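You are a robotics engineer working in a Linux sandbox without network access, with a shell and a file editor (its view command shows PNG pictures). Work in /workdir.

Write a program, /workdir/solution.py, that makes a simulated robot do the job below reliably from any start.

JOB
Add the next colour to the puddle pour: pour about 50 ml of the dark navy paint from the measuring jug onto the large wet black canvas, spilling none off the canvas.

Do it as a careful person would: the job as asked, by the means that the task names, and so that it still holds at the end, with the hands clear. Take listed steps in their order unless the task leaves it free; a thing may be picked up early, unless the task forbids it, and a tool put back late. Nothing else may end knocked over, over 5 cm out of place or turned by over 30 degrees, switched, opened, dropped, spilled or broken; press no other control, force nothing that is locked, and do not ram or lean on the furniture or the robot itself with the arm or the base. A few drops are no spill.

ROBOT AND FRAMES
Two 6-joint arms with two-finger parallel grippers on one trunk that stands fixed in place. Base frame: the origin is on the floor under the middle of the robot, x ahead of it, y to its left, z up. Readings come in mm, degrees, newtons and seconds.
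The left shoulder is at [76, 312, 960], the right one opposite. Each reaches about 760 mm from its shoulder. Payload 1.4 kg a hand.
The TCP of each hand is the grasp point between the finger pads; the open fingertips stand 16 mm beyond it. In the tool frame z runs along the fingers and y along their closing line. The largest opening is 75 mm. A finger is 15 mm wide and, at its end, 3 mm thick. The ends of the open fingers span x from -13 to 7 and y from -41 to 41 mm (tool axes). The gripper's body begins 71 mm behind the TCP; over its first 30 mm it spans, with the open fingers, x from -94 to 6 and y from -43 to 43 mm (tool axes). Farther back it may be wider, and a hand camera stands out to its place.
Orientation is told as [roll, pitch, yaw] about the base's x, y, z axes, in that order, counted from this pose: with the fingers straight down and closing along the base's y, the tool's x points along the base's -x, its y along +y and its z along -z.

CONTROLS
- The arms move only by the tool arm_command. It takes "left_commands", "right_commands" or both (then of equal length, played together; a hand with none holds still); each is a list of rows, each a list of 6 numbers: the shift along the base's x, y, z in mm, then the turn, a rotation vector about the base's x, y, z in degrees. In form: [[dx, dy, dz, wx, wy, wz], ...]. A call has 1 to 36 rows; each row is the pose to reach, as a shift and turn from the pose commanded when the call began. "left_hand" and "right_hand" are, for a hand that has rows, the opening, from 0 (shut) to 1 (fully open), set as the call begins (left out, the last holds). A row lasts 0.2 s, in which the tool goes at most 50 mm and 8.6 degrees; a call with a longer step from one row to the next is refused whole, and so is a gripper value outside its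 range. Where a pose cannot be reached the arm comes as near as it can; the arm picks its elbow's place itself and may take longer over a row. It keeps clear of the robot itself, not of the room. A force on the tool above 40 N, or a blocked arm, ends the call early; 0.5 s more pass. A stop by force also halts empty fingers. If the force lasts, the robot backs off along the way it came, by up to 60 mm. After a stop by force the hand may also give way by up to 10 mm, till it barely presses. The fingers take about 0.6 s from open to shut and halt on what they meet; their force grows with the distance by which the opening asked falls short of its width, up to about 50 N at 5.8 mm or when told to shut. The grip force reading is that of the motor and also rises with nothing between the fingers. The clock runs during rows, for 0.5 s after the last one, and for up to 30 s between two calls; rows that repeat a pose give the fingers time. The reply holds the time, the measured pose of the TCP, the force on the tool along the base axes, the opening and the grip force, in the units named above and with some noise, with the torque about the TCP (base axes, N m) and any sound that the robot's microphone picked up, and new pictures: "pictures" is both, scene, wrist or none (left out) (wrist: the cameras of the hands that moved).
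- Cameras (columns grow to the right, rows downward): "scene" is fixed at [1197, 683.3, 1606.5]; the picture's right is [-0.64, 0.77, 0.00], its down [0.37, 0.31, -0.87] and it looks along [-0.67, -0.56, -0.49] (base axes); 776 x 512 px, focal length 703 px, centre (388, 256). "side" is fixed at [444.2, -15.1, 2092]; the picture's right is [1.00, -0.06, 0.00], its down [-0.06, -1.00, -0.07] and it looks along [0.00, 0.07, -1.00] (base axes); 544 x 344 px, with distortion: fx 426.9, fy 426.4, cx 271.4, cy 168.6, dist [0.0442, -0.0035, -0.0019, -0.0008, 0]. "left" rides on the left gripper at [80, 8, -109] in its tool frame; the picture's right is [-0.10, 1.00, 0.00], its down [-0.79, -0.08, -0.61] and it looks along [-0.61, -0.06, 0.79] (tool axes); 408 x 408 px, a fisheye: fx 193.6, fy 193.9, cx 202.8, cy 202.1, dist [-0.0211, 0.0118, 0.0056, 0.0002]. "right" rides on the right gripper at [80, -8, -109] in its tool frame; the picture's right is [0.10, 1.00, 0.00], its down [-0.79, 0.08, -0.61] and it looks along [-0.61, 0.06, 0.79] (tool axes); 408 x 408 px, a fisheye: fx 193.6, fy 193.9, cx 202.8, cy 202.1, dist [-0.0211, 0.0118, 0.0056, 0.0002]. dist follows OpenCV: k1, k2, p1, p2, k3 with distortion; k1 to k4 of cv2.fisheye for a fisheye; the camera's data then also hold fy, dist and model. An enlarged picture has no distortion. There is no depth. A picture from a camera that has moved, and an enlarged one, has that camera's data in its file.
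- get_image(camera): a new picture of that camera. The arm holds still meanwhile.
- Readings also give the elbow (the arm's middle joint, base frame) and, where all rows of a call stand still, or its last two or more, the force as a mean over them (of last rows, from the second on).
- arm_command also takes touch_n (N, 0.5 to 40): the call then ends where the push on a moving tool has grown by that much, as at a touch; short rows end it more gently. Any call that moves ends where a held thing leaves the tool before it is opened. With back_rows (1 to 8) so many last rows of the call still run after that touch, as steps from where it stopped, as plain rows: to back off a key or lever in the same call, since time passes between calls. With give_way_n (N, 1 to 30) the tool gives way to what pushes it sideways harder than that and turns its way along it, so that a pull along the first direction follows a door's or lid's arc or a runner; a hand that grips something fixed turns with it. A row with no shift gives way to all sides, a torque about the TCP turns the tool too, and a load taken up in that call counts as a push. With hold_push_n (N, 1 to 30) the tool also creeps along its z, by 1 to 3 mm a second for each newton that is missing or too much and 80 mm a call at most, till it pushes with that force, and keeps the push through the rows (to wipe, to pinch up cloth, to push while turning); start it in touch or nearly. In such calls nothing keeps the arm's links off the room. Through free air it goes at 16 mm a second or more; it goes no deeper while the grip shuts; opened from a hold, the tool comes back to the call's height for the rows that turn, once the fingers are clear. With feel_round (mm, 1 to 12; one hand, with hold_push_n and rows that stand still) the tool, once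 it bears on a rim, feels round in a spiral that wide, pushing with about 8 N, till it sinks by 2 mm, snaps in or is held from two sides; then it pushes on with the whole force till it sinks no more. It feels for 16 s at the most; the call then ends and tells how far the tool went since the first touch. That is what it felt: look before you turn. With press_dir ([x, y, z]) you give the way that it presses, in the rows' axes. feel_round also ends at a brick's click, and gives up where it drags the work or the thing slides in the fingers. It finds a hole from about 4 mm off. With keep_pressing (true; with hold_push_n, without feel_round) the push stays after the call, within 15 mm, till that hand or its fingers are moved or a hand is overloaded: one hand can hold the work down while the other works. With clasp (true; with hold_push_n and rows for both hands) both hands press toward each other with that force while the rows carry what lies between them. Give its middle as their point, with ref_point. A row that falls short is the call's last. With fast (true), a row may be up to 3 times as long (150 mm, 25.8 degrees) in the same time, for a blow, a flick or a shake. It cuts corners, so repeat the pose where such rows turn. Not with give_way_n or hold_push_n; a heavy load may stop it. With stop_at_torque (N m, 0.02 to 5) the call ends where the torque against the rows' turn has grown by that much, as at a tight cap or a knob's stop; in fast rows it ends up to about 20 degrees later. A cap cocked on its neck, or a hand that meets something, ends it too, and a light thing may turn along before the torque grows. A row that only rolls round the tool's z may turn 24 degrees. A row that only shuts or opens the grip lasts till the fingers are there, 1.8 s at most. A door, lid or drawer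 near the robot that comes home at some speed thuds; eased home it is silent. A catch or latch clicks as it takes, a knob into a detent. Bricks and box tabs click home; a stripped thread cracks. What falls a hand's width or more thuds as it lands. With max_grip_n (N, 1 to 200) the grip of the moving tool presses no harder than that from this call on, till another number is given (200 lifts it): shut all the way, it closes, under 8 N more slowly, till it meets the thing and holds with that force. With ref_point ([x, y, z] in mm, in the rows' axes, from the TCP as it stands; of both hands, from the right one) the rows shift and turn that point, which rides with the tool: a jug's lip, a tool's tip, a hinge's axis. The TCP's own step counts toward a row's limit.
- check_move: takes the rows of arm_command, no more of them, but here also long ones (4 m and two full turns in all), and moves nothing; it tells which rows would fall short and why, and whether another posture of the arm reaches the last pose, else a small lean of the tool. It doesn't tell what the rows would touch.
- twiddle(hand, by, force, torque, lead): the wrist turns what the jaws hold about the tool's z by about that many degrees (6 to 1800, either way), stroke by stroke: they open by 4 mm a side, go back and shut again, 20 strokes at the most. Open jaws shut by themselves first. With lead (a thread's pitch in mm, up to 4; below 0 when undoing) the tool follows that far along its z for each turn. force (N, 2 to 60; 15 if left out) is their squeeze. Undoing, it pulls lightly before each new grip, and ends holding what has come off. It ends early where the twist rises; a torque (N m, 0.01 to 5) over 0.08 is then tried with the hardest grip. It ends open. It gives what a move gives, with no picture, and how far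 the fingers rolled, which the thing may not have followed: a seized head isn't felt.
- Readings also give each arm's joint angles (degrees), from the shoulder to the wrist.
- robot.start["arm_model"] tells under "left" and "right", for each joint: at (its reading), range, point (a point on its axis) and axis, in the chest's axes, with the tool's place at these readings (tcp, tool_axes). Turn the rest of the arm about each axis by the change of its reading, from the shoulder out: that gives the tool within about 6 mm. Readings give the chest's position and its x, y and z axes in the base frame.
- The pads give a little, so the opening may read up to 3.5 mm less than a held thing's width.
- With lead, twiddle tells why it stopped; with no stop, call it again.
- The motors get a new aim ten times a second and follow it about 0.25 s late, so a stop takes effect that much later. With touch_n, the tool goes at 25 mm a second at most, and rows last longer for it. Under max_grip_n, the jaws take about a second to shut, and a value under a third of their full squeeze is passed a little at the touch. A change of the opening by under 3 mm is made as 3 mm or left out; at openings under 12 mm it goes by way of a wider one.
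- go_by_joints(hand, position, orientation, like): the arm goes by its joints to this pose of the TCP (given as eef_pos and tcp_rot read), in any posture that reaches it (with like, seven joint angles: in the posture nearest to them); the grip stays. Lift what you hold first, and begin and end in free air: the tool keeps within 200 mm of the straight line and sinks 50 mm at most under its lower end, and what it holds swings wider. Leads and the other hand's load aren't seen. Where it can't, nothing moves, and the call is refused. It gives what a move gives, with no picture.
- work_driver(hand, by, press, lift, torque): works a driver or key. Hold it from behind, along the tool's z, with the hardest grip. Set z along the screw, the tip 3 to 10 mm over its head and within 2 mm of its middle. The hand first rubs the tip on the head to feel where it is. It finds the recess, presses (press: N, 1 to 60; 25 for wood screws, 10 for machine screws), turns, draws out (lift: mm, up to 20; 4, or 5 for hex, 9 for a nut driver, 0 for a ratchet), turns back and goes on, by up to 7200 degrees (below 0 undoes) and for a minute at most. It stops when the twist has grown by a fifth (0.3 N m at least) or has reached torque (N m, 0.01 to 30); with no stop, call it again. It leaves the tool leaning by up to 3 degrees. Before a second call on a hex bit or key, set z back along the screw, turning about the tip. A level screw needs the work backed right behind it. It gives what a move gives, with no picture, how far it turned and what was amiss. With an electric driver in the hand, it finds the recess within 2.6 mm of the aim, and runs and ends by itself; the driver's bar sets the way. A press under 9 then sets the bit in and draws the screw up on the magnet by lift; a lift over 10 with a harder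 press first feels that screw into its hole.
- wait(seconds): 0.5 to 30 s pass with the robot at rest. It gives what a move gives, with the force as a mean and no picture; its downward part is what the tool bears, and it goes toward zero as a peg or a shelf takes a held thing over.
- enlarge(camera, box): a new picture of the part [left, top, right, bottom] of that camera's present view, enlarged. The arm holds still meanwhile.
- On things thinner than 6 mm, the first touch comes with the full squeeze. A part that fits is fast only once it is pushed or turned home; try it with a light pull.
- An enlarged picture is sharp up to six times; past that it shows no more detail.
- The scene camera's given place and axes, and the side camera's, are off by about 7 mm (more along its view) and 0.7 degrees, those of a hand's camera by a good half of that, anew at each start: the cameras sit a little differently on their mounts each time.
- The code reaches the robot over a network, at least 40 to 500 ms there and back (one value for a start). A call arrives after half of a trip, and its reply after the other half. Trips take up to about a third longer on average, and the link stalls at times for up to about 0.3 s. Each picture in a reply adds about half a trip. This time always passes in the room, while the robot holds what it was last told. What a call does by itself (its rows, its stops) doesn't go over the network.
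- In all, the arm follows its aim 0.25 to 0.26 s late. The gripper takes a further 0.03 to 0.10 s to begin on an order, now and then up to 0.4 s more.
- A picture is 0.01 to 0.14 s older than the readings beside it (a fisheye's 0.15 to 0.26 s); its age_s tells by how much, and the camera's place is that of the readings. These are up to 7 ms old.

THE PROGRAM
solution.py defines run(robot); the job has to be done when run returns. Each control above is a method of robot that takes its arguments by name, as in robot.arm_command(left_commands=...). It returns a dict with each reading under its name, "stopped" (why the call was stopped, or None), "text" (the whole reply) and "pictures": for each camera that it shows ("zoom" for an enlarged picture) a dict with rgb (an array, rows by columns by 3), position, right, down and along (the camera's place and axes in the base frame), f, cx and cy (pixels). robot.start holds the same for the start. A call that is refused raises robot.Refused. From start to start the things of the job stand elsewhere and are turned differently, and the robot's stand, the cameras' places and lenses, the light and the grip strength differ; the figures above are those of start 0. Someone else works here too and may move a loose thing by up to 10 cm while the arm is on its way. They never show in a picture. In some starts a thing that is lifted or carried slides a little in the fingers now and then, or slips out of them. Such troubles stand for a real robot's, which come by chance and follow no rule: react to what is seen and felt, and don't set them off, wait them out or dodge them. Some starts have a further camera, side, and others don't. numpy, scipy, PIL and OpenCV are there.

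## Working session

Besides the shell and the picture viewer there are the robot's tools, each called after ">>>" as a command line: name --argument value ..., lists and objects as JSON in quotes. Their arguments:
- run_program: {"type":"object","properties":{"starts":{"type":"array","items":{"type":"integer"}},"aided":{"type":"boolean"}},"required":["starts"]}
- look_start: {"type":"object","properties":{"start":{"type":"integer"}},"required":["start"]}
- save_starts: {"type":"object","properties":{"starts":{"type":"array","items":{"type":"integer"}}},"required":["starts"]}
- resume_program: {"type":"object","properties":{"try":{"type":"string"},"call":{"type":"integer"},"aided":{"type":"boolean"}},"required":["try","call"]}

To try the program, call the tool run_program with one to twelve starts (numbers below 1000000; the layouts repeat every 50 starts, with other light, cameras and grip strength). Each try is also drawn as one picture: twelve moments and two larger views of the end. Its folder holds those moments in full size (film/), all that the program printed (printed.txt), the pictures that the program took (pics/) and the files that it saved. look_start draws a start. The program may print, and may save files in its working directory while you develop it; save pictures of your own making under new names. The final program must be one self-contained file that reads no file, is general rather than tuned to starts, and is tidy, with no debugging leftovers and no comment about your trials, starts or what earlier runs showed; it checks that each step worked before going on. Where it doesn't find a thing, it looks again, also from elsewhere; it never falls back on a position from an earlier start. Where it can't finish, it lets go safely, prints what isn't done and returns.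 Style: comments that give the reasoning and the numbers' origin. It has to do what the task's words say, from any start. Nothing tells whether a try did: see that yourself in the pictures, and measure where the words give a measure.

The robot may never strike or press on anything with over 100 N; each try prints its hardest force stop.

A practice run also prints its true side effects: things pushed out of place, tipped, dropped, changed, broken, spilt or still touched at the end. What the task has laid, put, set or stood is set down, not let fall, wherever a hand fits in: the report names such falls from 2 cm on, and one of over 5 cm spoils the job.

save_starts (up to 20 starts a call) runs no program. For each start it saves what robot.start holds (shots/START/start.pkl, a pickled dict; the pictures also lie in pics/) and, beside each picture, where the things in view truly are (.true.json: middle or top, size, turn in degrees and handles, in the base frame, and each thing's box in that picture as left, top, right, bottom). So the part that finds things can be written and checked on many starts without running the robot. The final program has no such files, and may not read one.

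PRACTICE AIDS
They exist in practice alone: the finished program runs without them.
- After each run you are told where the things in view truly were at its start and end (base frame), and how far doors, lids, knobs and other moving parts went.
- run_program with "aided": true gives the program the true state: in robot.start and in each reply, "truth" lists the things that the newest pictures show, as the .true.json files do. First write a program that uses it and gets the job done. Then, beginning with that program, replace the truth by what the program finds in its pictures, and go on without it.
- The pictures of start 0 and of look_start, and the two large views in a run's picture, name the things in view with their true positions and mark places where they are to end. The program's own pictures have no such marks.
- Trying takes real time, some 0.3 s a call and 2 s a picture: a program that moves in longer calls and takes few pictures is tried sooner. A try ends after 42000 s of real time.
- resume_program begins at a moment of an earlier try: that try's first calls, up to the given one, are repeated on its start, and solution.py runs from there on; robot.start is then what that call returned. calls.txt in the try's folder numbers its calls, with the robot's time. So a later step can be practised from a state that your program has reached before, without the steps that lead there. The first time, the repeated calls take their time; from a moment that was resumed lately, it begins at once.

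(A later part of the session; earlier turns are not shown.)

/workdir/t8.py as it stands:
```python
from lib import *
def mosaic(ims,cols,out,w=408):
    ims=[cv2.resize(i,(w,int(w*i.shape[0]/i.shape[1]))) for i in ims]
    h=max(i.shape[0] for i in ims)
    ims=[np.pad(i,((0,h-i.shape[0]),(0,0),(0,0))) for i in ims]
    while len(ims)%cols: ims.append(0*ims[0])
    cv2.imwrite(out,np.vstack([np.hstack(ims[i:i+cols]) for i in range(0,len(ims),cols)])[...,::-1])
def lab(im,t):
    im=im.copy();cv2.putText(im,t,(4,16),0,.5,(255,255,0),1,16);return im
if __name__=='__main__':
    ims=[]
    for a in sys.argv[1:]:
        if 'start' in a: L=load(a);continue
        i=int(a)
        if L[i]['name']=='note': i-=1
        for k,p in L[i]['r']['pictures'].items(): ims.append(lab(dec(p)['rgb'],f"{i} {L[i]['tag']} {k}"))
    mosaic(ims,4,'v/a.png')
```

```bash
cd /workdir && cat src/vis.py
```

```text
# ------------------------------------------------------------------- pictures
def project(picture, points):
    """Pixel positions of points in the base frame."""
    d = np.asarray(points, float) - picture["position"]
    x, y, z = d @ picture["right"], d @ picture["down"], d @ picture["along"]
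    k = picture.get("dist")
    if picture.get("model") == "fisheye":
        r = np.hypot(x, y) + 1e-9
        a = np.arctan2(r, z)
        a2 = a * a
        s = a * (1 + a2 * (k[0] + a2 * (k[1] + a2 * (k[2] + a2 * k[3])))) / r
        x, y = x * s, y * s
    else:
        z = np.maximum(z, 1.0)
        x, y = x / z, y / z
        if k is not None:
            r2 = np.minimum(x * x + y * y, 2.0)
            s = 1 + r2 * (k[0] + r2 * (k[1] + r2 * k[4]))
            x, y = (x * s + 2 * k[2] * x * y + k[3] * (r2 + 2 * x * x),
                    y * s + k[2] * (r2 + 2 * y * y) + 2 * k[3] * x * y)
    return np.stack([picture["cx"] + picture["f"] * x,
                     picture["cy"] + picture.get("fy", picture["f"]) * y], -1)


def box_around(picture, points):
    """The part of the picture that holds the points, for enlarge."""
    size = np.array(picture["rgb"].shape[1::-1])
    uv = project(picture, points).reshape(-1, 2)
    low = np.clip(uv.min(0), 0, size - 24)
    return [int(v) for v in np.r_[low, np.clip(uv.max(0), low + 24, size)]]


def circle(centre, radius, n=24):
    return centre + radius * direction(np.arange(n) * 360 / n)


def sample(image, uv):
    """The image's values at these pixels (the border's beyond it)."""
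    flat = uv.reshape(-1, uv.shape[-2], 2).astype(np.float32)
    values = cv2.remap(image, flat, None, cv2.INTER_LINEAR, borderMode=cv2.BORDER_REPLICATE)
    return values.reshape(uv.shape[:-1] + image.shape[2:])


def in_view(picture, uv):
    return ((uv > 1) & (uv < np.array(picture["rgb"].shape[1::-1]) - 2)).all(-1)


class Edges:
    """A picture's edges, as the distance to the nearest one for each direction."""

    def __init__(self, picture):
        self.picture = picture
        # On a log scale an edge is as strong in dim light as in bright.
        grey = cv2.GaussianBlur(np.log(picture["rgb"].mean(2, dtype=np.float32) + 25), (0, 0), 0.9)
        gx, gy = (cv2.Sobel(grey, cv2.CV_32F, k, 1 - k) * 1000 for k in (1, 0))
        # Weaker than twice the grain of the dark parts is no edge.
        least = max(130, 3.2 * np.percentile(np.hypot(gx, gy)[(grey < np.median(grey)) & (grey > np.log(28))], 25))
        edge = cv2.Canny(gx.astype(np.int16), gy.astype(np.int16), least, 2 * least, L2gradient=True) > 0
        angle = np.degrees(np.arctan2(gy, gx))
        gaps = np.stack([cv2.distanceTransform(np.uint8(~edge | (np.abs(wrap(angle - a)) > 20)), cv2.DIST_L2, 3)
                         for a in range(0, 360, 15)])
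        self.gaps = np.concatenate([gaps, np.minimum(gaps[:12], gaps[12:])]).reshape(-1, grey.shape[1])

    def match(self, lines, tolerance, dark_left=False):
        """For each piece of the lines (..., points, 3): how near it lies to an edge, from
        0 to 1, and whether it is in view. tolerance is in mm at the thing."""
        uv = project(self.picture, lines)
        step, at = np.diff(uv, axis=-2), (uv[..., 1:, :] + uv[..., :-1, :]) / 2
        way = np.rint((bearing(step) + 90) / 15)
        seen = in_view(self.picture, at)
        at[..., 1] += (way % 24 if dark_left else 24 + way % 12) * len(self.picture["rgb"])
        away = np.linalg.norm(lines[..., :1, :] - self.picture["position"], axis=-1)
        pixels = np.maximum(tolerance * self.picture["f"] / away, 1.2)
        return seen / (1 + (sample(self.gaps, at) / pixels) ** 2), seen


def best(fits):
    return max(fits, key=lambda fit: fit[0])


def refine(score, pose, spread, about, tolerances, tries=150):
    """The pose near this one that scores best (cross-entropy search). spread: how
    far off it may be, in mm and degrees along and about its own axes."""
    random = np.random.default_rng(0)
    mean, shape = np.zeros(6), np.diag(np.square(spread) + 1e-9)

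    def moved(steps):
        m = shift(*(steps[:, :3] + about).T)
        m[:, :3, :3] = Rotation.from_rotvec(steps[:, 3:], degrees=True).as_matrix()
        return pose @ m @ shift(*-np.array(about))

    for tolerance in tolerances:
        steps = random.multivariate_normal(mean, shape, tries)
        top = steps[np.argsort(-score(moved(steps), tolerance))[:tries // 7]]
        shape = 0.35 * shape + 0.65 * (top - mean).T @ (top - mean) / len(top)
        mean = top.mean(0)
    found = moved(mean[None])
    return score(found, tolerances[-1])[0], found[0]


# ------------------------------------------------------------ seeing the jug
def wall_radius(z):
    return FOOT_R + (RIM_R - FOOT_R) * z / JUG_H


def wall(angle, z):
    """Points of the jug's outline; the spout runs down its front as a ridge."""
    r = wall_radius(z)
    r = np.maximum(r, (r + SPOUT * (z / JUG_H) ** 2.5) * np.cos(np.radians(angle)))
    return r[..., None] * direction(angle) + z[..., None] * UP


def jug_score(edges, poses, tolerance, round_only=False):
    """How well the jug's outline at each pose lies on the picture's edges, from 0 to 1."""
    def match(points, dark_left=False):
        return edges.match(points @ poses[:, :3, :3].transpose(0, 2, 1) + poses[:, None, :3, 3],
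                           tolerance, dark_left)

    eye = np.einsum("ni,nij->nj", edges.picture["position"] - poses[:, :3, 3], poses[:, :3, :3])[:, None]
    # Sides and foot: where the line of sight grazes the cone, dark on the inside.
    graze = np.degrees(np.arccos(np.clip(wall_radius(eye[..., 2]) / np.hypot(eye[..., 0], eye[..., 1]), -1, 1)))
    up = np.linspace(4, 104, 11)
    parts = [match(wall(bearing(eye) - graze, up[::-1]), True),
             match(wall(bearing(eye) + graze * np.linspace(-0.9, 0.9, 13), np.ones(13)), True),
             match(wall(bearing(eye) + graze, up), True)]
    # The rim: both edges of a 2.6 mm bead that is drawn out to the spout.
    angles = np.linspace(-180, 180, 29 if round_only else 61)
    radius = RIM_R + (not round_only) * SPOUT * np.exp(-(angles[:, None] / 15) ** 2)
    rim = radius * direction(angles) + (JUG_H - 1.3) * UP
    across = 1.3 * unit(np.cross(np.gradient(rim, axis=0), eye - rim))
    parts += [match(rim + across), match(rim - across)]
    if not round_only:
        # The handle: a strip of 15 by 4 mm that hangs 92 mm from the axis, where it stands out beside the jug.
        strip = np.linspace([-92, 0, 42], [-92, 0, 98], 9)
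        sight = unit((eye - strip[4]) * [1, 1, 0])
        corner = np.sign(np.cross(sight, UP)) * [2, 7.5, 0]
        free = 92 * np.abs(sight[..., 1]) > 62
        for near, seen in match(strip + corner), match(strip - corner):
            parts.append((np.where(free, near, 0.5 * seen), seen))
    near, seen = (np.concatenate(p, 1) for p in zip(*parts))
    # What lies outside the picture counts as much as a chance match.
    return (near + 0.35 * ~seen).mean(1)


def lean(poses):
    return np.degrees(np.arccos(np.clip(poses[..., 2, 2], -1, 1)))


def across_view(picture, point, reach):
    """A grid of places round a point, at right angles to the line of sight."""
    sight = unit(point - picture["position"])
    side = unit(np.cross(sight, UP))
    steps = np.arange(-reach, reach + 1, 5.0)
    return point + grid(steps, steps) @ np.array([side, np.cross(sight, side)])


def peaks(points, scores, apart, count):
    """The indices of the best points that lie this far apart."""
    found = []
    for i in np.argsort(-scores)[:3000]:
        if len(found) < count and all(np.linalg.norm(points[i] - points[j]) > apart for j in found):
            found.append(i)
    return found


def jug_places(edges, points, tolerance, apart, count):
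    """The most jug-like of these places, however the jug is turned."""
    poses = standing(points, bearing(points - edges.picture["position"]))
    scores = np.concatenate([jug_score(edges, poses[i:i + 2000], tolerance, True)
                             for i in range(0, len(poses), 2000)])
    return poses[peaks(points, scores, apart, count)]


def fit_jug(edges, pose, mm, degrees, turned):
    """(score, pose) from a guess that is off by about so many mm, degrees of lean and
    degrees of turn. With no turn, the spout and handle are left out."""
    back = np.linalg.inv(pose)

    def score(poses, tolerance):
        change = back @ poses
        strain = (lean(change) / degrees) ** 2 + (bearing(change[:, :3, 0]) / 8) ** 2
        return jug_score(edges, poses, tolerance, not turned) - 0.002 * strain

    return max((refine(score, pose, [wide, wide, wide, degrees, degrees, turned], 90 * UP, np.geomspace(wide, 1, 26))
                for wide in (mm, mm / 2)), key=lambda f: f[0])


def find_jug(edges, places):
    """(score, pose, lead) of the jug at about one of these places. The lead is by how
    much the spout's direction beats any other."""
    body = best(fit_jug(edges, pose, 6, 2.5, 0) for pose in jug_places(edges, places, 4, 15, 4))[1]
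    yaws = np.arange(0.0, 360.0, 3.0)
    scores = jug_score(edges, body @ turn("z", yaws), 2)
    fits = [fit_jug(edges, body @ turn("z", yaws[i]), 3, 2, 4) for i in peaks(direction(yaws), scores, 0.6, 5)]
    score, pose = best(fits)
    return score, pose, score - max((s for s, p in fits if p[:3, 0] @ pose[:3, 0] < 0.9), default=0)


def refind_jug(picture, expected):
    """(score, pose) of the jug close to where, and turned as, it is expected."""
    edges, steps = Edges(picture), np.arange(-45.0, 46.0, 5.0)
    poses = shift(*grid(steps, steps, steps[2:-2]).T) @ expected
    scores = jug_score(edges, poses, 4)
    return best(fit_jug(edges, poses[i], 5, 2.5, 4) for i in peaks(poses[:, :3, 3], scores, 14, 5))


# --------------------------------------------------------- seeing the canvas
def ring_score(picture, red, poses):
    """How well the picture shows the earlier colours' rings at each pose, from -1 to 1."""
    radii = np.arange(22.0, 96.0, 3.0)
    # Their brightness from the middle out: gold and white, black, white, copper, white, canvas.
    pattern = np.interp(radii, [34, 39, 43, 48, 57, 63, 65, 70, 76, 82], [1, .1, .1, 1, 1, .45, .45, .9, .8, 0])
    points = (radii[:, None, None] * direction(np.arange(16) * 22.5 + 7 * radii[:, None])).reshape(-1, 3)
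    seen = sample(red, project(picture, points @ poses[:, :3, :3].transpose(0, 2, 1) + poses[:, None, :3, 3]))
    return unit(seen - seen.mean(1, keepdims=True)) @ unit(np.repeat(pattern - pattern.mean(), 16))


def find_rings(picture, points):
    """(score, pose) of the rings, which lie at about one of these places."""
    red = cv2.GaussianBlur(picture["rgb"][..., 0].astype(np.float32), (0, 0), 0.7)
    poses = standing(points, 0.0)
    scores = np.concatenate([ring_score(picture, red, poses[i:i + 1000]) for i in range(0, len(poses), 1000)])
    return max((refine(lambda p, _: ring_score(picture, red, p), poses[i], [8, 8, 8, 2, 2, 0], 0 * UP, range(40))
                for i in peaks(points, scores, 12, 3)), key=lambda f: f[0])


def top_view(picture, pose, half):
    """The plane of this pose seen from above, a pixel to the mm."""
    steps = np.arange(-half, half + 1.0)
    points = apply(pose, grid(steps, steps, [0.0])).reshape(len(steps), -1, 3)
    return sample(picture["rgb"].astype(np.float32), project(picture, points))


def brightness(picture, points):
    """The log of the grey value at the points, and whether they are in view."""
    uv = project(picture, points)
    return sample(np.log(picture["rgb"].mean(2, dtype=np.float32) + 25), uv), in_view(picture, uv)


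def find_canvas(picture, rings):
    """(score, pose) of the canvas round its rings: black within its outline, the light table outside."""
    s = np.linspace(-0.95, 0.95, 20)
    sides = np.r_[grid(s, [-1, 1], [0]), grid([-1, 1], s, [0])]
    outline, outward = sides * np.r_[CANVAS_HALF, 0], np.trunc(sides)

    def score(poses, band):
        def placed(points):
            return points @ poses[:, :3, :3].transpose(0, 2, 1) + poses[:, None, :3, 3]

        # Towards the camera the frame's 20 mm side shows as well.
        facing = ((placed(outline + outward) - placed(outline)) * (picture["position"] - placed(outline))).sum(-1) > 0
        inside, seen = brightness(picture, placed(outline - band * outward))
        outside = brightness(picture, placed(outline + band * outward) - 20 * facing[..., None] * UP)[0]
        return (np.tanh(2 * (outside - inside)) * seen).mean(1) - (inside * seen).sum(1) / seen.sum(1).clip(1)

    poses = standing(rings, np.arange(0.0, 360.0, 1.5)) @ shift(*-RINGS_ON_CANVAS)
    scores = score(poses, 14) + score(poses, 28)
    first, second = peaks(poses[:, :3, 0], scores, 0.7, 2)
    return scores[first] - scores[second], poses[first]


def find_edge(picture, jug, canvas):
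    """(score, (point, direction into the table)) of the table's edge between the robot
    and the jug: the light top on one side, the dark floor on the other."""
    lines = grid(np.arange(-60.0, 61.0), np.arange(30.0, 400.0, 4.0))
    into = direction(lines[:, 0])
    feet = jug - into * lines[:, 1:]
    points = feet[:, None] + np.arange(-600, 601, 25)[:, None] * np.cross(UP, into)[:, None]
    bands = np.array([brightness(picture, points + d * into[:, None])[0] for d in (8, 50, -8, -60)])
    open_to_view = in_view(picture, project(picture, points)) & (canvas_gap(canvas, points) > 20)
    scores = (np.tanh(bands[:2].min(0) - bands[2:].max(0)).clip(0) * open_to_view).mean(1)
    return scores.max(), (feet[scores.argmax()], into[scores.argmax()])
```

```bash
cd /workdir; for f in sm.py pd.py ld.py lv.py; do echo "#### $f"; cat $f; done; ls runs
```

```text
#### sm.py
# compact summary of runs: python sm.py 021 [starts]
from lib import *
def runs(a): return [r[5:] for r in sorted(glob.glob(f'runs/{a[0]}_*')) if not a[1:] or r.split('start')[1] in a[1:]]
def summ(run,ml=True):
    L=load(run);o=[];t=None;lastml=-1;tips=0
    for i,e in enumerate(L):
        f=e.get('fn')
        if f=='plan_step': s=e['out'];o.append(f"\n  [{i}] {s[0][0]} {tuple(int(v) for v in s[1])} {'POUR' if s[2] else 'relay'}")
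        if f=='refind_jug' and L[i-1].get('tag','x')=='': o.append('rf%.2f'%e['out'][0])
        if f=='dose': o.append('\n    dose T=%.2f:'%e['period'])
        if f=='ml' and ml:
            m=round(e['out'])
            if m>0 and (m!=lastml): o.append('%s%d'%(('^' if tips==1 else '^%d:'%tips) if tips else '',m)+('@%d'%t['tilt'] if lastml<=0 and t else ''));tips=0
            lastml=m
        if e['name']=='note': continue
        t=tr(e) or t
        if e['name']=='arm_command':
            h='left' if 'left_commands' in e['kw'] else 'right';r=e['r'];st=e['stack']
            if 'dose' in st and 'tip' in st:
                if len(e['kw'][h+'_commands'])>2: o.append('STOP')
                else: tips+=1
            if e['kw'].get(h+'_hand')==0 or 'carry' in st: o.append(('c' if 'carry' in st else 'w')+'%.1f'%r[h+'_gripper_width'])
            if r['stopped']: o.append(f"!![{i}] {st[1]} "+r['stopped'][:70])
    print(run,' '.join(o))
if __name__=='__main__':
    for r in runs(sys.argv[1:]): summ(r)
#### pd.py
# replay the puddle measure on a run's zooms
from vd import *
def frames(run):
    L=load(run);rings=None;fr=[];clock=0
    for i,e in enumerate(L):
        if e['name']=='note':
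            if e.get('fn')=='find_rings' and not fr: rings=e['out'][1]
            if e.get('fn')=='ml': fr.append((i,clock,dec(L[i-1]['r']['pictures']['zoom']),e['out']))
        elif 'clock' in e['r']: clock=e['r']['clock']
    return rings,fr
def overlay(P,p,t):
    im=top_view(p,P.rings@shift(*P.drift),130);im=np.uint8(255*(im/255)**.6)
    if getattr(P,'disc',None) is not None: cv2.circle(im,tuple(int(16*(v+130)) for v in P.disc[:2]),int(16*abs(P.disc[2])),(0,255,0),1,16,4)
    return lab(im,t)
if __name__=='__main__':
  ims=[]
  for run in sys.argv[1:]:
    rings,fr=frames(run)
    if not fr: continue
    P=Puddle(fr[0][2],rings);o=[];t=time.time();k=[]
    for i,c,p,old in fr:
        m=P.ml(p);o.append('%.0f'%m)
        if m>0:k.append(overlay(P,p,f'{run[9:]} {i} {m:.0f}'))
    print(run,' '.join(o),P.drift,'%.3f s'%((time.time()-t)/len(fr)))
    ims+=[k[int(j)] for j in np.linspace(0,len(k)-1,6)]
  mosaic(ims,6,'v/a.png',261)
#### ld.py
from sm import *
for r in runs(sys.argv[1:]):
    L=load(r);C=true_canvas(tr(L[0],'large wet canvas'));R=rings_of(C);t=None;d=None
    for i,e in enumerate(L):
        if e.get('fn')=='plan_step': step=e['out']
        if e.get('fn')=='find_jug' and e['out'][0]>.6: sj=e['out'][1];tj=true_jug(t)
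        if e.get('fn')=='refind_jug' and L[i-1]['tag']=='': seen=e['out'][1]
        if e.get('fn')=='dose': d=e;keep=sj,tj,seen
        if e['name']=='note': continue
        t=tr(e) or t
        if d and e['name']=='arm_command' and 'dose' in e['stack'] and len(e['kw'][step[0]+'_commands'])==4:
            h=step[0];a=e['arms'][h];w=inward(h,R);M=np.array([w,np.cross(UP,w)]);f=lambda v:(M@v).round().astype(int)
            # true lip from the box centre, tilt taken along the spout
            ry=bearing((a['pose']@np.linalg.inv(a['grip']))[:3,0]);T=shift(*pt['centre'])@turn('z',pt['yaw'])@turn('y',pt['tilt'])@shift(14.5,0,-62)
            lipr=apply(a['pose']@np.linalg.inv(a['grip']),LIP);sj,tj,seen=keep
            print(r,h[0],'(short,side) true',f(apply(T,LIP)-R),'planned spot',f(d['spot'][:3,3]-R),'read lip',f(lipr-R),'| rings err',f(rings_of(d['canvas'])-R),'scene jug err',f((sj-tj)[:3,3]),'hand err',f(apply(seen,100*UP)-apply(tj,100*UP)),'grip',grip_par(a['grip']),'yaw %d/%d'%(ry,pt['yaw']),'st %d'%inverse(h,a['pose'])[1],'gap %d'%(apply(T,np.array([52,0,0.]))[2]-950),'dist %d'%np.hypot(*(R-BASE[h])[:2]))
            break
        pt=t
#### lv.py
# paint level before/after from the L0/L1 pictures: python lv.py 021 [starts] -> true ml (picture v/a.png)
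from vd import *
from sm import runs
def level_pics(run):
    L=load(run);out={};est=None
    for i,e in enumerate(L):
        if e['name']=='note':
            if e.get('fn')=='refind_jug' and L[i-1].get('tag') in('L0','L1'):
                out[L[i-1]['tag']]=(e['out'][1],[dec(list(L[k]['r']['pictures'].values())[0]) for k in(i-1,i+1,i+2)])
    return out
def level(F,ps):
    E=[Edges(p) for p in ps]
    sc=lambda P,t:sum(w*jug_score(e,P,t) for w,e in zip((.2,.4,.4),E))
    s,F=best(refine(sc,F,[m,m,m,m/2,m/2,m],100*UP,np.geomspace(m,.5,40),250) for m in(2,3,5))
    zs=np.arange(15,65,.2);U=0;H=130
    for p in ps[1:]: u,vis=unwrap_inside(p,F,zs,H);U=U+u.mean(2)/2
    U=np.log(U+10).astype('f4');g=-np.gradient(cv2.GaussianBlur(U,(0,0),.5,sigmaY=2.5),axis=0);g=np.tanh(g/.012)*vis
    ph=np.radians(np.linspace(-H,H,81));eye=apply(np.linalg.inv(F),np.array(p['position']));ph=ph+np.radians(bearing(eye)+180)
    G=grid(np.arange(22,58,.2),np.arange(-7,7.1,.35),np.arange(-7,7.1,.35));Z=G[:,:1]+G[:,1:2]*np.cos(ph)+G[:,2:]*np.sin(ph)
    K=np.rint((Z-15)/.2).astype(int).clip(0,len(zs)-1);j=np.argmax(g[K,np.arange(81)].sum(1))
    lo,hi=np.percentile(U[vis],[1,99]);im=np.uint8(np.clip((U-lo)/(hi-lo)*255,0,255))[...,None].repeat(3,2)
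    im=cv2.resize(im,(243,250));im[K[j][::2],np.arange(0,81,2)*3+1]=(255,0,0)
    return G[j,0],s,im[::-1].copy(),F,G[j,1:]
def vol(z): zz=np.linspace(3,z,50);return np.trapezoid(np.pi*(wall_radius(zz)-2)**2,zz)/1000
if __name__=='__main__':
    ims=[]
    for run in runs(sys.argv[1:]):
        R={t:level(*a) for t,a in level_pics(run).items()}
        ims+=[lab(r[2],run[9:]+t) for t,r in R.items()]
        print(run,*['%s %.1f %s'%(t,r[0],r[4]) for t,r in R.items()],'=> %.0f ml'%(vol(R['L0'][0])-vol(R['L1'][0])) if len(R)>1 else '','|',open(f'runs/{run}/printed.txt').read().strip()[:20])
    mosaic(ims,6,'v/a.png',243)
004_start0
004_start5
004_start6
005_start2
006_start2
007_start2
008_start2
009_start2
010_start2
011_start2
012_start2
013_start2
014_start2
015_start2
016_start0
016_start13
016_start15
016_start18
016_start24
016_start27
016_start3
016_start32
016_start42
016_start45
016_start7
016_start8
017_start10
017_start13
017_start15
017_start18
017_start19
017_start2
017_start22
017_start32
017_start37
017_start39
017_start45
017_start65
018_start1
018_start27
019_start0
019_start18
019_start2
019_start27
019_start3
019_start7
020_start0
020_start1
020_start29
020_start3
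020_start33
020_start35
020_start37
020_start38
020_start42
020_start48
020_start7
020_start8
021_start0
021_start29
021_start3
021_start7
```

View /workdir/start0/pics/000_scene.png

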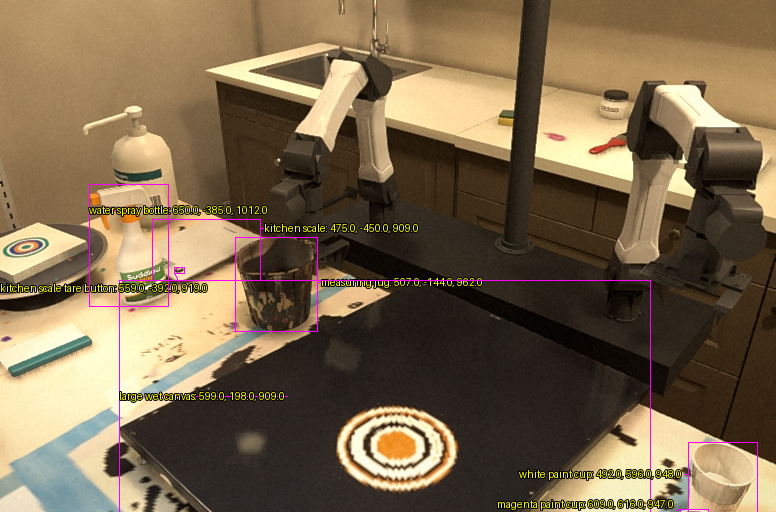

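```bash
cd /workdir && cat lib.py vd.py; python sm.py 021; python ld.py 021; python ld.py 019; python pd.py 021_start0 021_start29 021_start3 021_start7 | cut -c1-400
```

```text
import sys
from data import things,start,table_frame,pic
from sheet import sheet
import os,glob,json,pickle,time
for _f in ('geom','plan','vis','pour'):
    if os.path.exists(f'src/{_f}.py'): exec(compile(open(f'src/{_f}.py').read(),f'src/{_f}.py','exec'))
np.set_printoptions(precision=1,suppress=True,linewidth=200)
def true_jug(t): return shift(*t['centre'][:2],t['foot_top_z'][0])@turn('z',t['yaw'])@shift(14.5)
def true_canvas(t): return shift(*t['centre'][:2],t['centre'][2]+25)@turn('z',t['yaw'])
ODD={7:(45,[0,0]),21:(45,[0,0])}
def true_edge(s):
    if s in(7,21):
        n=direction(45.);return n*500,n
    F=table_frame(things(s));return apply(F,np.array([-135,0,900.])),F[:3,0]
def grip_par(g):
    side=1 if np.cross(g[:3,3],g[:3,2])[2]>0 else -1
    return int(round(bearing(g[:3,3])*side%360)),int(round(np.degrees(np.arccos(-g[2,2])))),side
def load(run):
    out=[]
    with open(f'runs/{run}/log.pkl','rb') as f:
        while True:
            try: out.append(pickle.load(f))
            except EOFError: return out
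def dec(p): return dict(p,rgb=cv2.imdecode(np.frombuffer(p['rgb'],'u1'),1))
def tr(e,name='measuring jug'):
    for t in e['r'].get('truth',[]):
        if t['name']==name: return t
def rp(r,h):
    a=r[h+'_tcp_rot'];return shift(*r[h+'_eef_pos'])@turn('z',a[2])@turn('y',a[1])@turn('x',a[0])@DOWN
from t8 import *
def items(pat,tag,name):
    out=[]
    for run in sorted(glob.glob('runs/'+pat)):
        L=load(run[5:]);last=None
        for i,e in enumerate(L):
            if e['name']=='note': continue
            last=tr(e) or last
            if e.get('tag')==tag and e['name']==name:
                for k,p in e['r']['pictures'].items():
                    if k not in('scene','side') or tag=='parked': out.append((f"{run[14:]} {i}",dec(p),true_jug(last)))
    return out
def draw(p,lines,t='',col=(0,255,0),k=1):
    im=cv2.resize(p['rgb'],None,fx=k,fy=k,interpolation=cv2.INTER_CUBIC)
    for l in lines: cv2.polylines(im,[np.int32(((project(p,l)+.5)*k-.5)*16)],False,col,1,16,4)
    return lab(im,t)
class Rec:
    def __init__(s,p): s.picture=p;s.l=[]
    def match(s,l,t,d=False): s.l.append(l[0]);z=np.zeros((1,l.shape[1]-1));return z,z>0
def drawjug(p,J,t='',k=1):
    r=Rec(getattr(p,'picture',p));jug_score(r,J[None],1);return draw(r.picture,r.l,t,k=k)
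def top(J): return apply(J,np.array([0,0,110.]))
def unwrap_inside(p,J,zs,half=40):
    eye=apply(np.linalg.inv(J),np.array(p['position']));a=bearing(eye)+180+np.linspace(-half,half,81)
    pts=(wall_radius(zs)-2)[:,None,None]*direction(a)+zs[:,None,None]*UP
    t=(JUG_H-pts[...,2])/(eye[2]-pts[...,2]);x=pts+(eye-pts)*t[...,None];vis=np.hypot(x[...,0],x[...,1])<61
    return sample(p['rgb'].astype('f4'),project(p,apply(J,pts))),vis
021_start0 
  [20] r (305, 58, -1) relay rf0.66 w10.4 c10.0 c10.0 
  [48] l (134, 58, -1) POUR rf0.64 w9.6 c6.7 c5.9 
  [99] l (134, 63, -1) POUR rf0.60 w8.9 c8.5 
    dose T=0.20: ^19:2@50 3 4 5 6 7 8 9 10 ^12 13 ^15 16 17 18 20 21 22 23 24 25 26 27 28 29 30 31 32 33 34 35 36 37 38 39 40 41 42 43 44 45 STOP 48 c7.4
021_start29 
  [20] r (312, 45, -1) relay rf0.65 w7.1 c6.5 
  [47] r (99, 45, 1) relay rf0.65 w6.5 c6.5 
  [74] l (134, 63, -1) POUR rf0.64 w11.5 c11.5 
    dose T=0.20: ^37:5@61 9 14 18 22 STOP 42 41 c11.5
021_start3 
  [20] r (148, 52, -1) relay rf0.54 rf0.54 w7.2 c2.7 
  [50] l (134, 63, -1) POUR rf0.64 
  [62] l (134, 63, -1) POUR rf0.62 w9.9 c9.9 
    dose T=0.20: ^22:5@52 6 7 6 7 9 10 12 13 14 15 16 17 19 20 21 22 23 24 ^27 28 ^30 ^32 ^38 37 38 39 40 43 STOP 51 52 c9.6
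021_start7 
  [20] l (148, 58, 1) relay rf0.65 w11.1 c11.1 
  [48] l (134, 52, -1) POUR rf0.64 w8.9 c8.9 c8.9 
    dose T=0.73: ^22:1@51 ^3 ^8 10 11 ^15 17 16 ^21 23 22 ^25 ^2:26 ^27 ^36 34 ^44 STOP 153 130 132 c8.9 c8.9
021_start0 l (short,side) true [-19 -18] planned spot [-16  -6] read lip [-17  -8] | rings err [12  1] scene jug err [17 -3] hand err [-12  -2] grip (142, 61, -1) yaw -141/-143 st 75 gap 21 dist 609
021_start29 l (short,side) true [115 -10] planned spot [57 -6] read lip [ 58 -11] | rings err [ -4 -10] scene jug err [  1 -12] hand err [ -5 -10] grip (142, 60, -1) yaw -100/-121 st 27 gap 50 dist 762
021_start3 l (short,side) true [117 -25] planned spot [ 73 -18] read lip [ 73 -20] | rings err [-10 -17] scene jug err [10 24] hand err [ -7 -12] grip (142, 59, -1) yaw -98/-111 st 18 gap 42 dist 778
021_start7 l (short,side) true [  0 -12] planned spot [-9 -7] read lip [-11  -8] | rings err [12  9] scene jug err [13 19] hand err [-9  0] grip (142, 50, -1) yaw -48/-59 st 58 gap 22 dist 629
021_start0 0 0 0 0 0 0 0 0 0 0 0 0 0 0 0 0 0 0 0 0 0 0 0 0 0 2 2 3 4 4 4 5 5 5 6 6 7 7 8 8 8 9 9 9 10 10 10 12 12 12 13 13 16 16 17 19 20 21 22 23 24 24 25 26 27 28 28 29 29 30 31 31 33 33 34 34 35 35 36 36 37 38 38 39 39 40 40 41 41 42 42 43 43 44 44 44 45 48 48 48 [-1.  0.] 0.014 s
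021_start29 0 0 0 0 0 0 0 0 0 0 0 0 0 0 0 0 0 0 0 0 0 0 0 0 0 0 0 0 0 0 0 0 0 0 0 0 0 0 0 0 5 9 14 18 22 41 41 42 [1. 2.] 0.007 s
021_start3 0 0 0 0 0 0 0 0 0 0 0 0 0 0 0 0 0 0 0 0 0 0 0 0 0 5 6 7 6 6 8 9 9 12 12 13 14 15 16 17 17 18 20 20 21 21 22 22 22 23 23 24 24 25 28 29 29 29 28 29 32 31 32 33 34 38 38 38 40 41 43 51 51 51 [1. 0.] 0.015 s
021_start7 0 0 0 0 0 0 0 0 0 0 0 0 0 0 0 0 0 0 0 0 0 0 0 0 0 1 3 8 10 12 16 17 15 21 23 22 25 24 26 27 36 34 145 143 126 130 [21. 36.] 0.015 s
```

View /workdir/v/a.png

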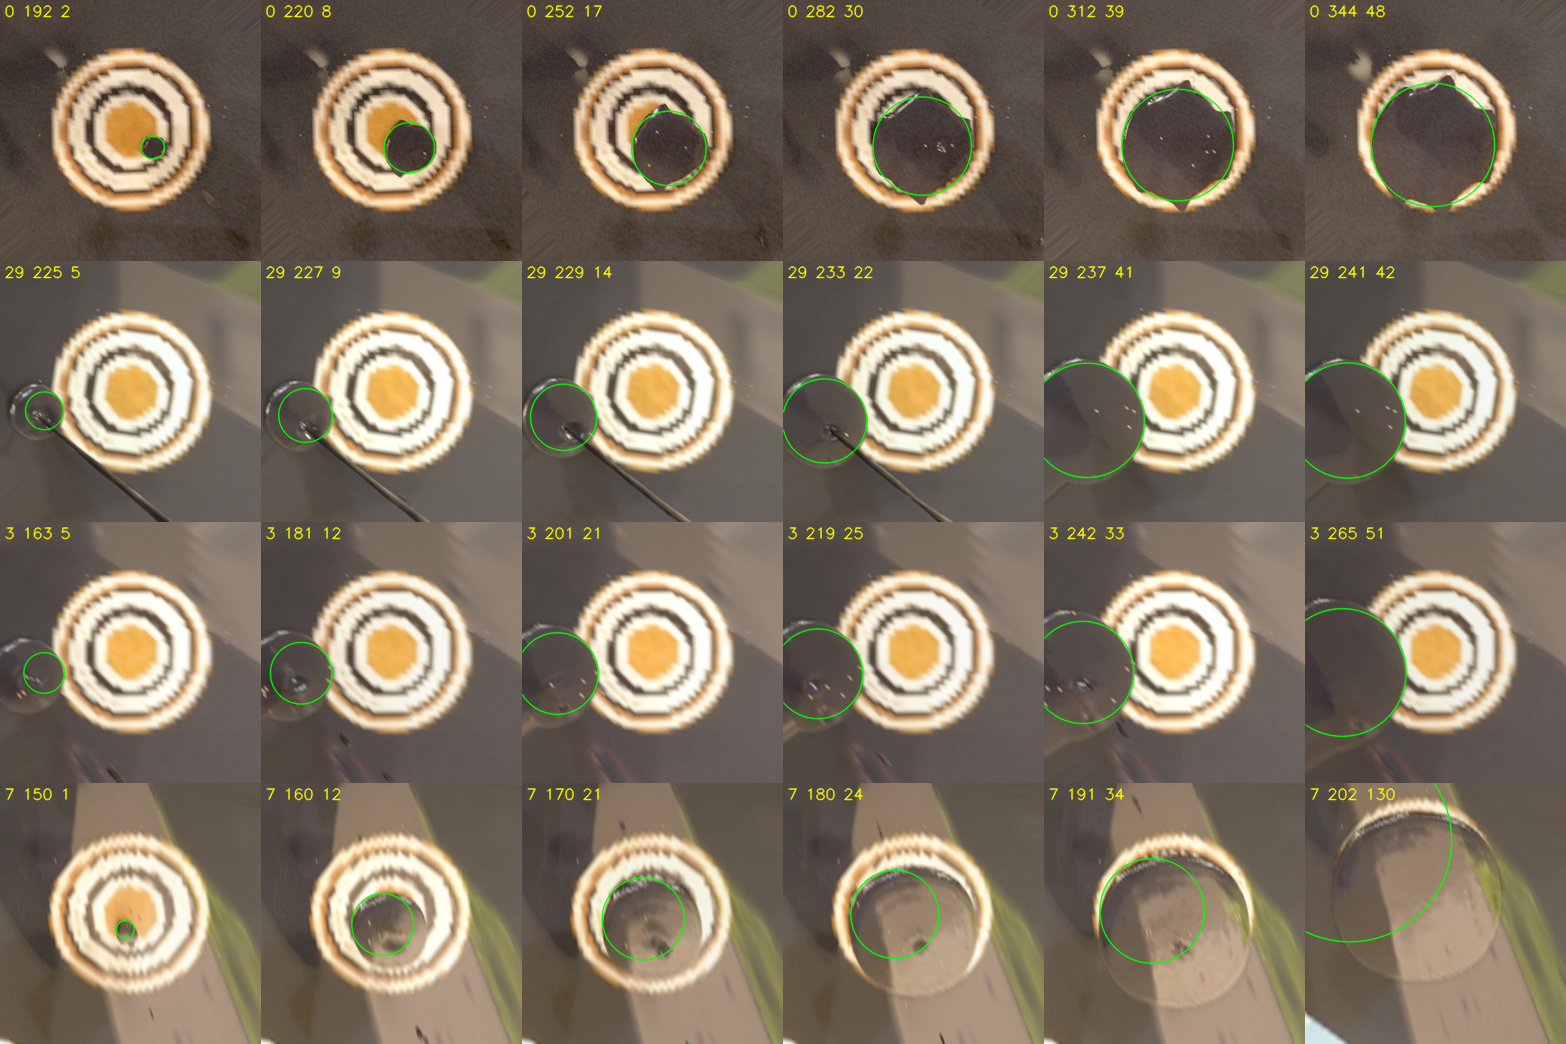

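```bash
cd /workdir && ls runs/012_start2 runs/021_start3 runs/008_start2; grep -rIl -i "spil" runs --include=*.txt --include=*.json | head; cat runs/021_start3/printed.txt; cat runs/012_start2/printed.txt | cut -c1-200 | tail -20; cat shots/2/pics/*scene.true.json | head -60
```

```text
runs/008_start2:
calls.txt
film
film.png
pics
printed.txt
solution.py

runs/012_start2:
calls.txt
film
film.png
log.pkl
pics
printed.txt
solution.py

runs/021_start3:
calls.txt
film
film.png
log.pkl
pics
printed.txt
solution.py
Poured about 52 ml; the jug stands on the table.
t 160.7 p [ 458.1 -543.  1035.9] e [ 0.94 -0.16  9.9 ] qe [-0.03 -0.88 -0.2  -0.49  0.21 -0.03] w 33.6 ([509.0, -515.0, 980.0], 74.0, 0, [918.0, 1042.0], [489.0, -587.0, 990.0])
t 162.7 p [ 459.2 -543.2 1036.7] e [ 2.04 -0.36 10.7 ] qe [-0.06 -0.85 -0.12 -0.98  0.4  -0.02] w 6.7 ([507.0, -508.0, 983.0], 84.0, 4, [914.0, 1052.0], [498.0, -584.0, 991.0])
t 165.2 p [ 462.9 -544.4 1082.1] e [ 5.74 -1.56  6.1 ] qe [ 0.11  0.02  0.28 -2.48  0.01  0.47] w 6.1 ([512.0, -512.0, 1026.0], 82.0, 5, [957.0, 1094.0], [500.0, -587.0, 1035.0])
t 169.1 p [ 496.5 -335.  1100.5] e [ 5.31 -0.63  7.5 ] qe [-0.12  0.04 -0.17 -1.9   0.    0.55] w 5.9 ([522.0, -288.0, 1045.0], 112.0, 5, [977.0, 1113.0], [549.0, -358.0, 1054.0])
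t 175.3 p [ 586.   -39.8 1112.9] e [ 2.21 -0.2  19.9 ] qe [-0.2  -0.89 -0.95 -1.15  0.2   0.62] w 5.9 ([562.0, 5.0, 1056.0], 166.0, 5, [988.0, 1124.0], [635.0, -13.0, 1067.0])
t 184.9 p [ 546.5  -34.8 1147.9] e [ 1.21 -1.98 21.98] qe [-0.3  -0.27 -1.18 -2.26  0.23 -0.13] w 5.9 ([580.0, 4.0, 1079.0], 164.0, 56, [971.0, 1187.0], [613.0, -8.0, 1147.0])
t 187.2 p [ 540.   -34.6 1149.2] e [-0.48 -2.63 25.21] qe [-0.28 -0.69 -1.12 -2.28  0.24 -0.06] w 5.9 ([577.0, 4.0, 1082.0], 163.0, 60, [975.0, 1190.0], [605.0, -7.0, 1152.0])
t 189.1 p [ 537.6  -34.8 1151. ] e [-1.23 -3.12 27.74] qe [-0.3  -0.89 -1.12 -2.44  0.32 -0.18] w 5.9 ([576.0, 4.0, 1085.0], 162.0, 61, [978.0, 1192.0], [603.0, -7.0, 1155.0])
t 190.9 p [ 535.3  -34.  1152.2] e [-1.86 -2.62 29.71] qe [-0.2  -1.12 -1.33 -2.    0.23 -0.2 ] w 5.9 ([574.0, 4.0, 1087.0], 162.0, 62, [980.0, 1194.0], [600.0, -6.0, 1158.0])
t 192.8 p [ 532.5  -35.7 1156.2] e [-2.96 -4.62 34.52] qe [-0.34 -1.32 -1.15 -3.12  0.31 -0.25] w 5.9 ([574.0, 3.0, 1092.0], 160.0, 64, [985.0, 1199.0], [597.0, -8.0, 1164.0])
t 194.7 p [ 532.5  -35.6 1156.1] e [-2.96 -4.52 34.42] qe [-0.33 -1.3  -1.15 -3.14  0.3  -0.25] w 5.9 ([573.0, 3.0, 1092.0], 160.0, 64, [985.0, 1199.0], [597.0, -8.0, 1164.0])
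t 196.6 p [ 532.4  -35.5 1156. ] e [-3.06 -4.42 34.32] qe [-0.31 -1.29 -1.12 -3.16  0.28 -0.26] w 5.9 ([573.0, 3.0, 1092.0], 160.0, 64, [985.0, 1199.0], [597.0, -8.0, 1164.0])
t 201.5 p [ 583.7  -35.  1119.4] e [-0.09  4.6  26.4 ] qe [ 0.36 -1.84  0.15 -2.84  0.08  0.54] w 5.9 ([559.0, 13.0, 1063.0], 167.0, 6, [992.0, 1133.0], [632.0, -5.0, 1074.0])
t 207.7 p [ 501.2 -331.8 1113.5] e [10.01  2.57 20.5 ] qe [ 0.33 -0.11 -1.14 -3.11  0.07  0.18] w 5.9 ([529.0, -282.0, 1059.0], 112.0, 7, [988.0, 1130.0], [556.0, -352.0, 1070.0])
t 211.6 p [ 462.2 -541.9 1086.7] e [ 5.04  0.94 18.7 ] qe [ 0.32 -1.24 -0.09 -2.44  0.1   0.32] w 5.9 ([513.0, -509.0, 1032.0], 82.0, 6, [962.0, 1101.0], [502.0, -584.0, 1042.0])
t 213.8 p [ 465.5 -543.2 1052.1] e [ 8.34 -0.36 26.1 ] qe [ 0.38 -1.27 -1.12 -2.19  0.06  0.34] w 5.9 ([516.0, -512.0, 997.0], 82.0, 7, [927.0, 1068.0], [505.0, -586.0, 1007.0])
t 215.1 p [ 461.4 -542.8 1039.5] e [ 4.24  0.04 13.5 ] qe [ 0.24 -0.77 -0.42 -1.26 -0.02  0.15] w 5.9 ([511.0, -510.0, 984.0], 82.0, 5, [916.0, 1052.0], [500.0, -585.0, 994.0])
t 216.4 p [ 461.3 -542.8 1038.1] e [ 4.14  0.04 12.1 ] qe [ 0.2  -0.65 -0.4  -1.17  0.12  0.01] w 5.9 ([511.0, -510.0, 984.0], 82.0, 5, [916.0, 1053.0], [500.0, -585.0, 994.0])
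t 218.2 p [ 461.4 -543.2 1038.9] e [ 4.24 -0.36 12.9 ] qe [ 0.16 -0.71 -0.35 -1.38  0.13 -0.01] w 33.8 ([511.0, -511.0, 980.0], 77.0, 0, [918.0, 1042.0], [494.0, -584.0, 990.0])
t 219.7 p [ 458.1 -542.1 1070.4] e [ 0.94  0.74 -5.6 ] qe [ 0.06  0.33  0.61 -0.5   0.22 -0.03] w 33.8 ([511.0, -511.0, 980.0], 77.0, 0, [918.0, 1042.0], [493.0, -584.0, 990.0])
{"time_s": 0.0, "things": [{"name": "measuring jug", "centre": [513.0, -289.0, 962.0], "size": [162.0, 133.0, 124.0], "yaw": 115.0, "tilt": 0, "foot_top_z": [900.0, 1024.0], "handles": [[545.0, -358.0, 972.0]], "box": [388, 271, 450, 334]}, {"name": "large wet canvas", "centre": [656.0, 116.0, 925.0], "size": [610.0, 466.0, 50.0], "yaw": 173.0, "tilt": 0, "foot_top_z": [900.0, 950.0], "box": [269, 118, 508, 287]}, {"name": "kitchen scale", "centre": [525.0, -500.0, 909.0], "size": [170.0, 220.0, 18.0], "yaw": 92.0, "tilt": 0, "foot_top_z": [900.0, 918.0], "box": [417, 333, 526, 428]}, {"name": "pouring medium jug", "centre": [485.0, -725.0, 1007.0], "size": [124.0, 124.0, 214.0], "yaw": 90.0, "tilt": 0, "foot_top_z": [900.0, 1114.0], "box": [491, 436, 574, 512]}, {"name": "kitchen scale tare button", "centre": [609.0, -442.0, 919.0], "handles": [[609.0, -442.0, 921.0]], "moves": "slides", "axis": [0.0, 0.0, -1.0], "now": -0.0, "shut_open": [0.0, 2.0], "box": [480, 341, 487, 348]}, {"name": "white paint cup", "centre": [542.0, 546.0, 948.0], "size": [66.0, 66.0, 96.0], "yaw": 90.0, "tilt": 0, "foot_top_z": [900.0, 996.0], "box": [280, 108, 302, 140]}, {"name": "pouring medium pump", "centre": [508.0, -725.0, 1145.0], "handles": [[485.0, -725.0, 1158.0]], "moves": "slides", "axis": [0.0, 0.0, -1.0], "now": -0.0, "shut_open": [0.0, 22.0], "box": [545, 425, 604, 475]}, {"name": "water spray bottle", "centre": [700.0, -435.0,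 1012.0], "size": [99.0, 52.0, 225.0], "yaw": 165.0, "tilt": 0, "foot_top_z": [900.0, 1125.0], "box": [490, 277, 552, 338]}, {"name": "magenta paint cup", "centre": [659.0, 566.0, 947.0], "size": [72.0, 72.0, 94.0], "yaw": 90.0, "tilt": 0, "foot_top_z": [900.0, 994.0], "box": [308, 93, 329, 126]}]}
```

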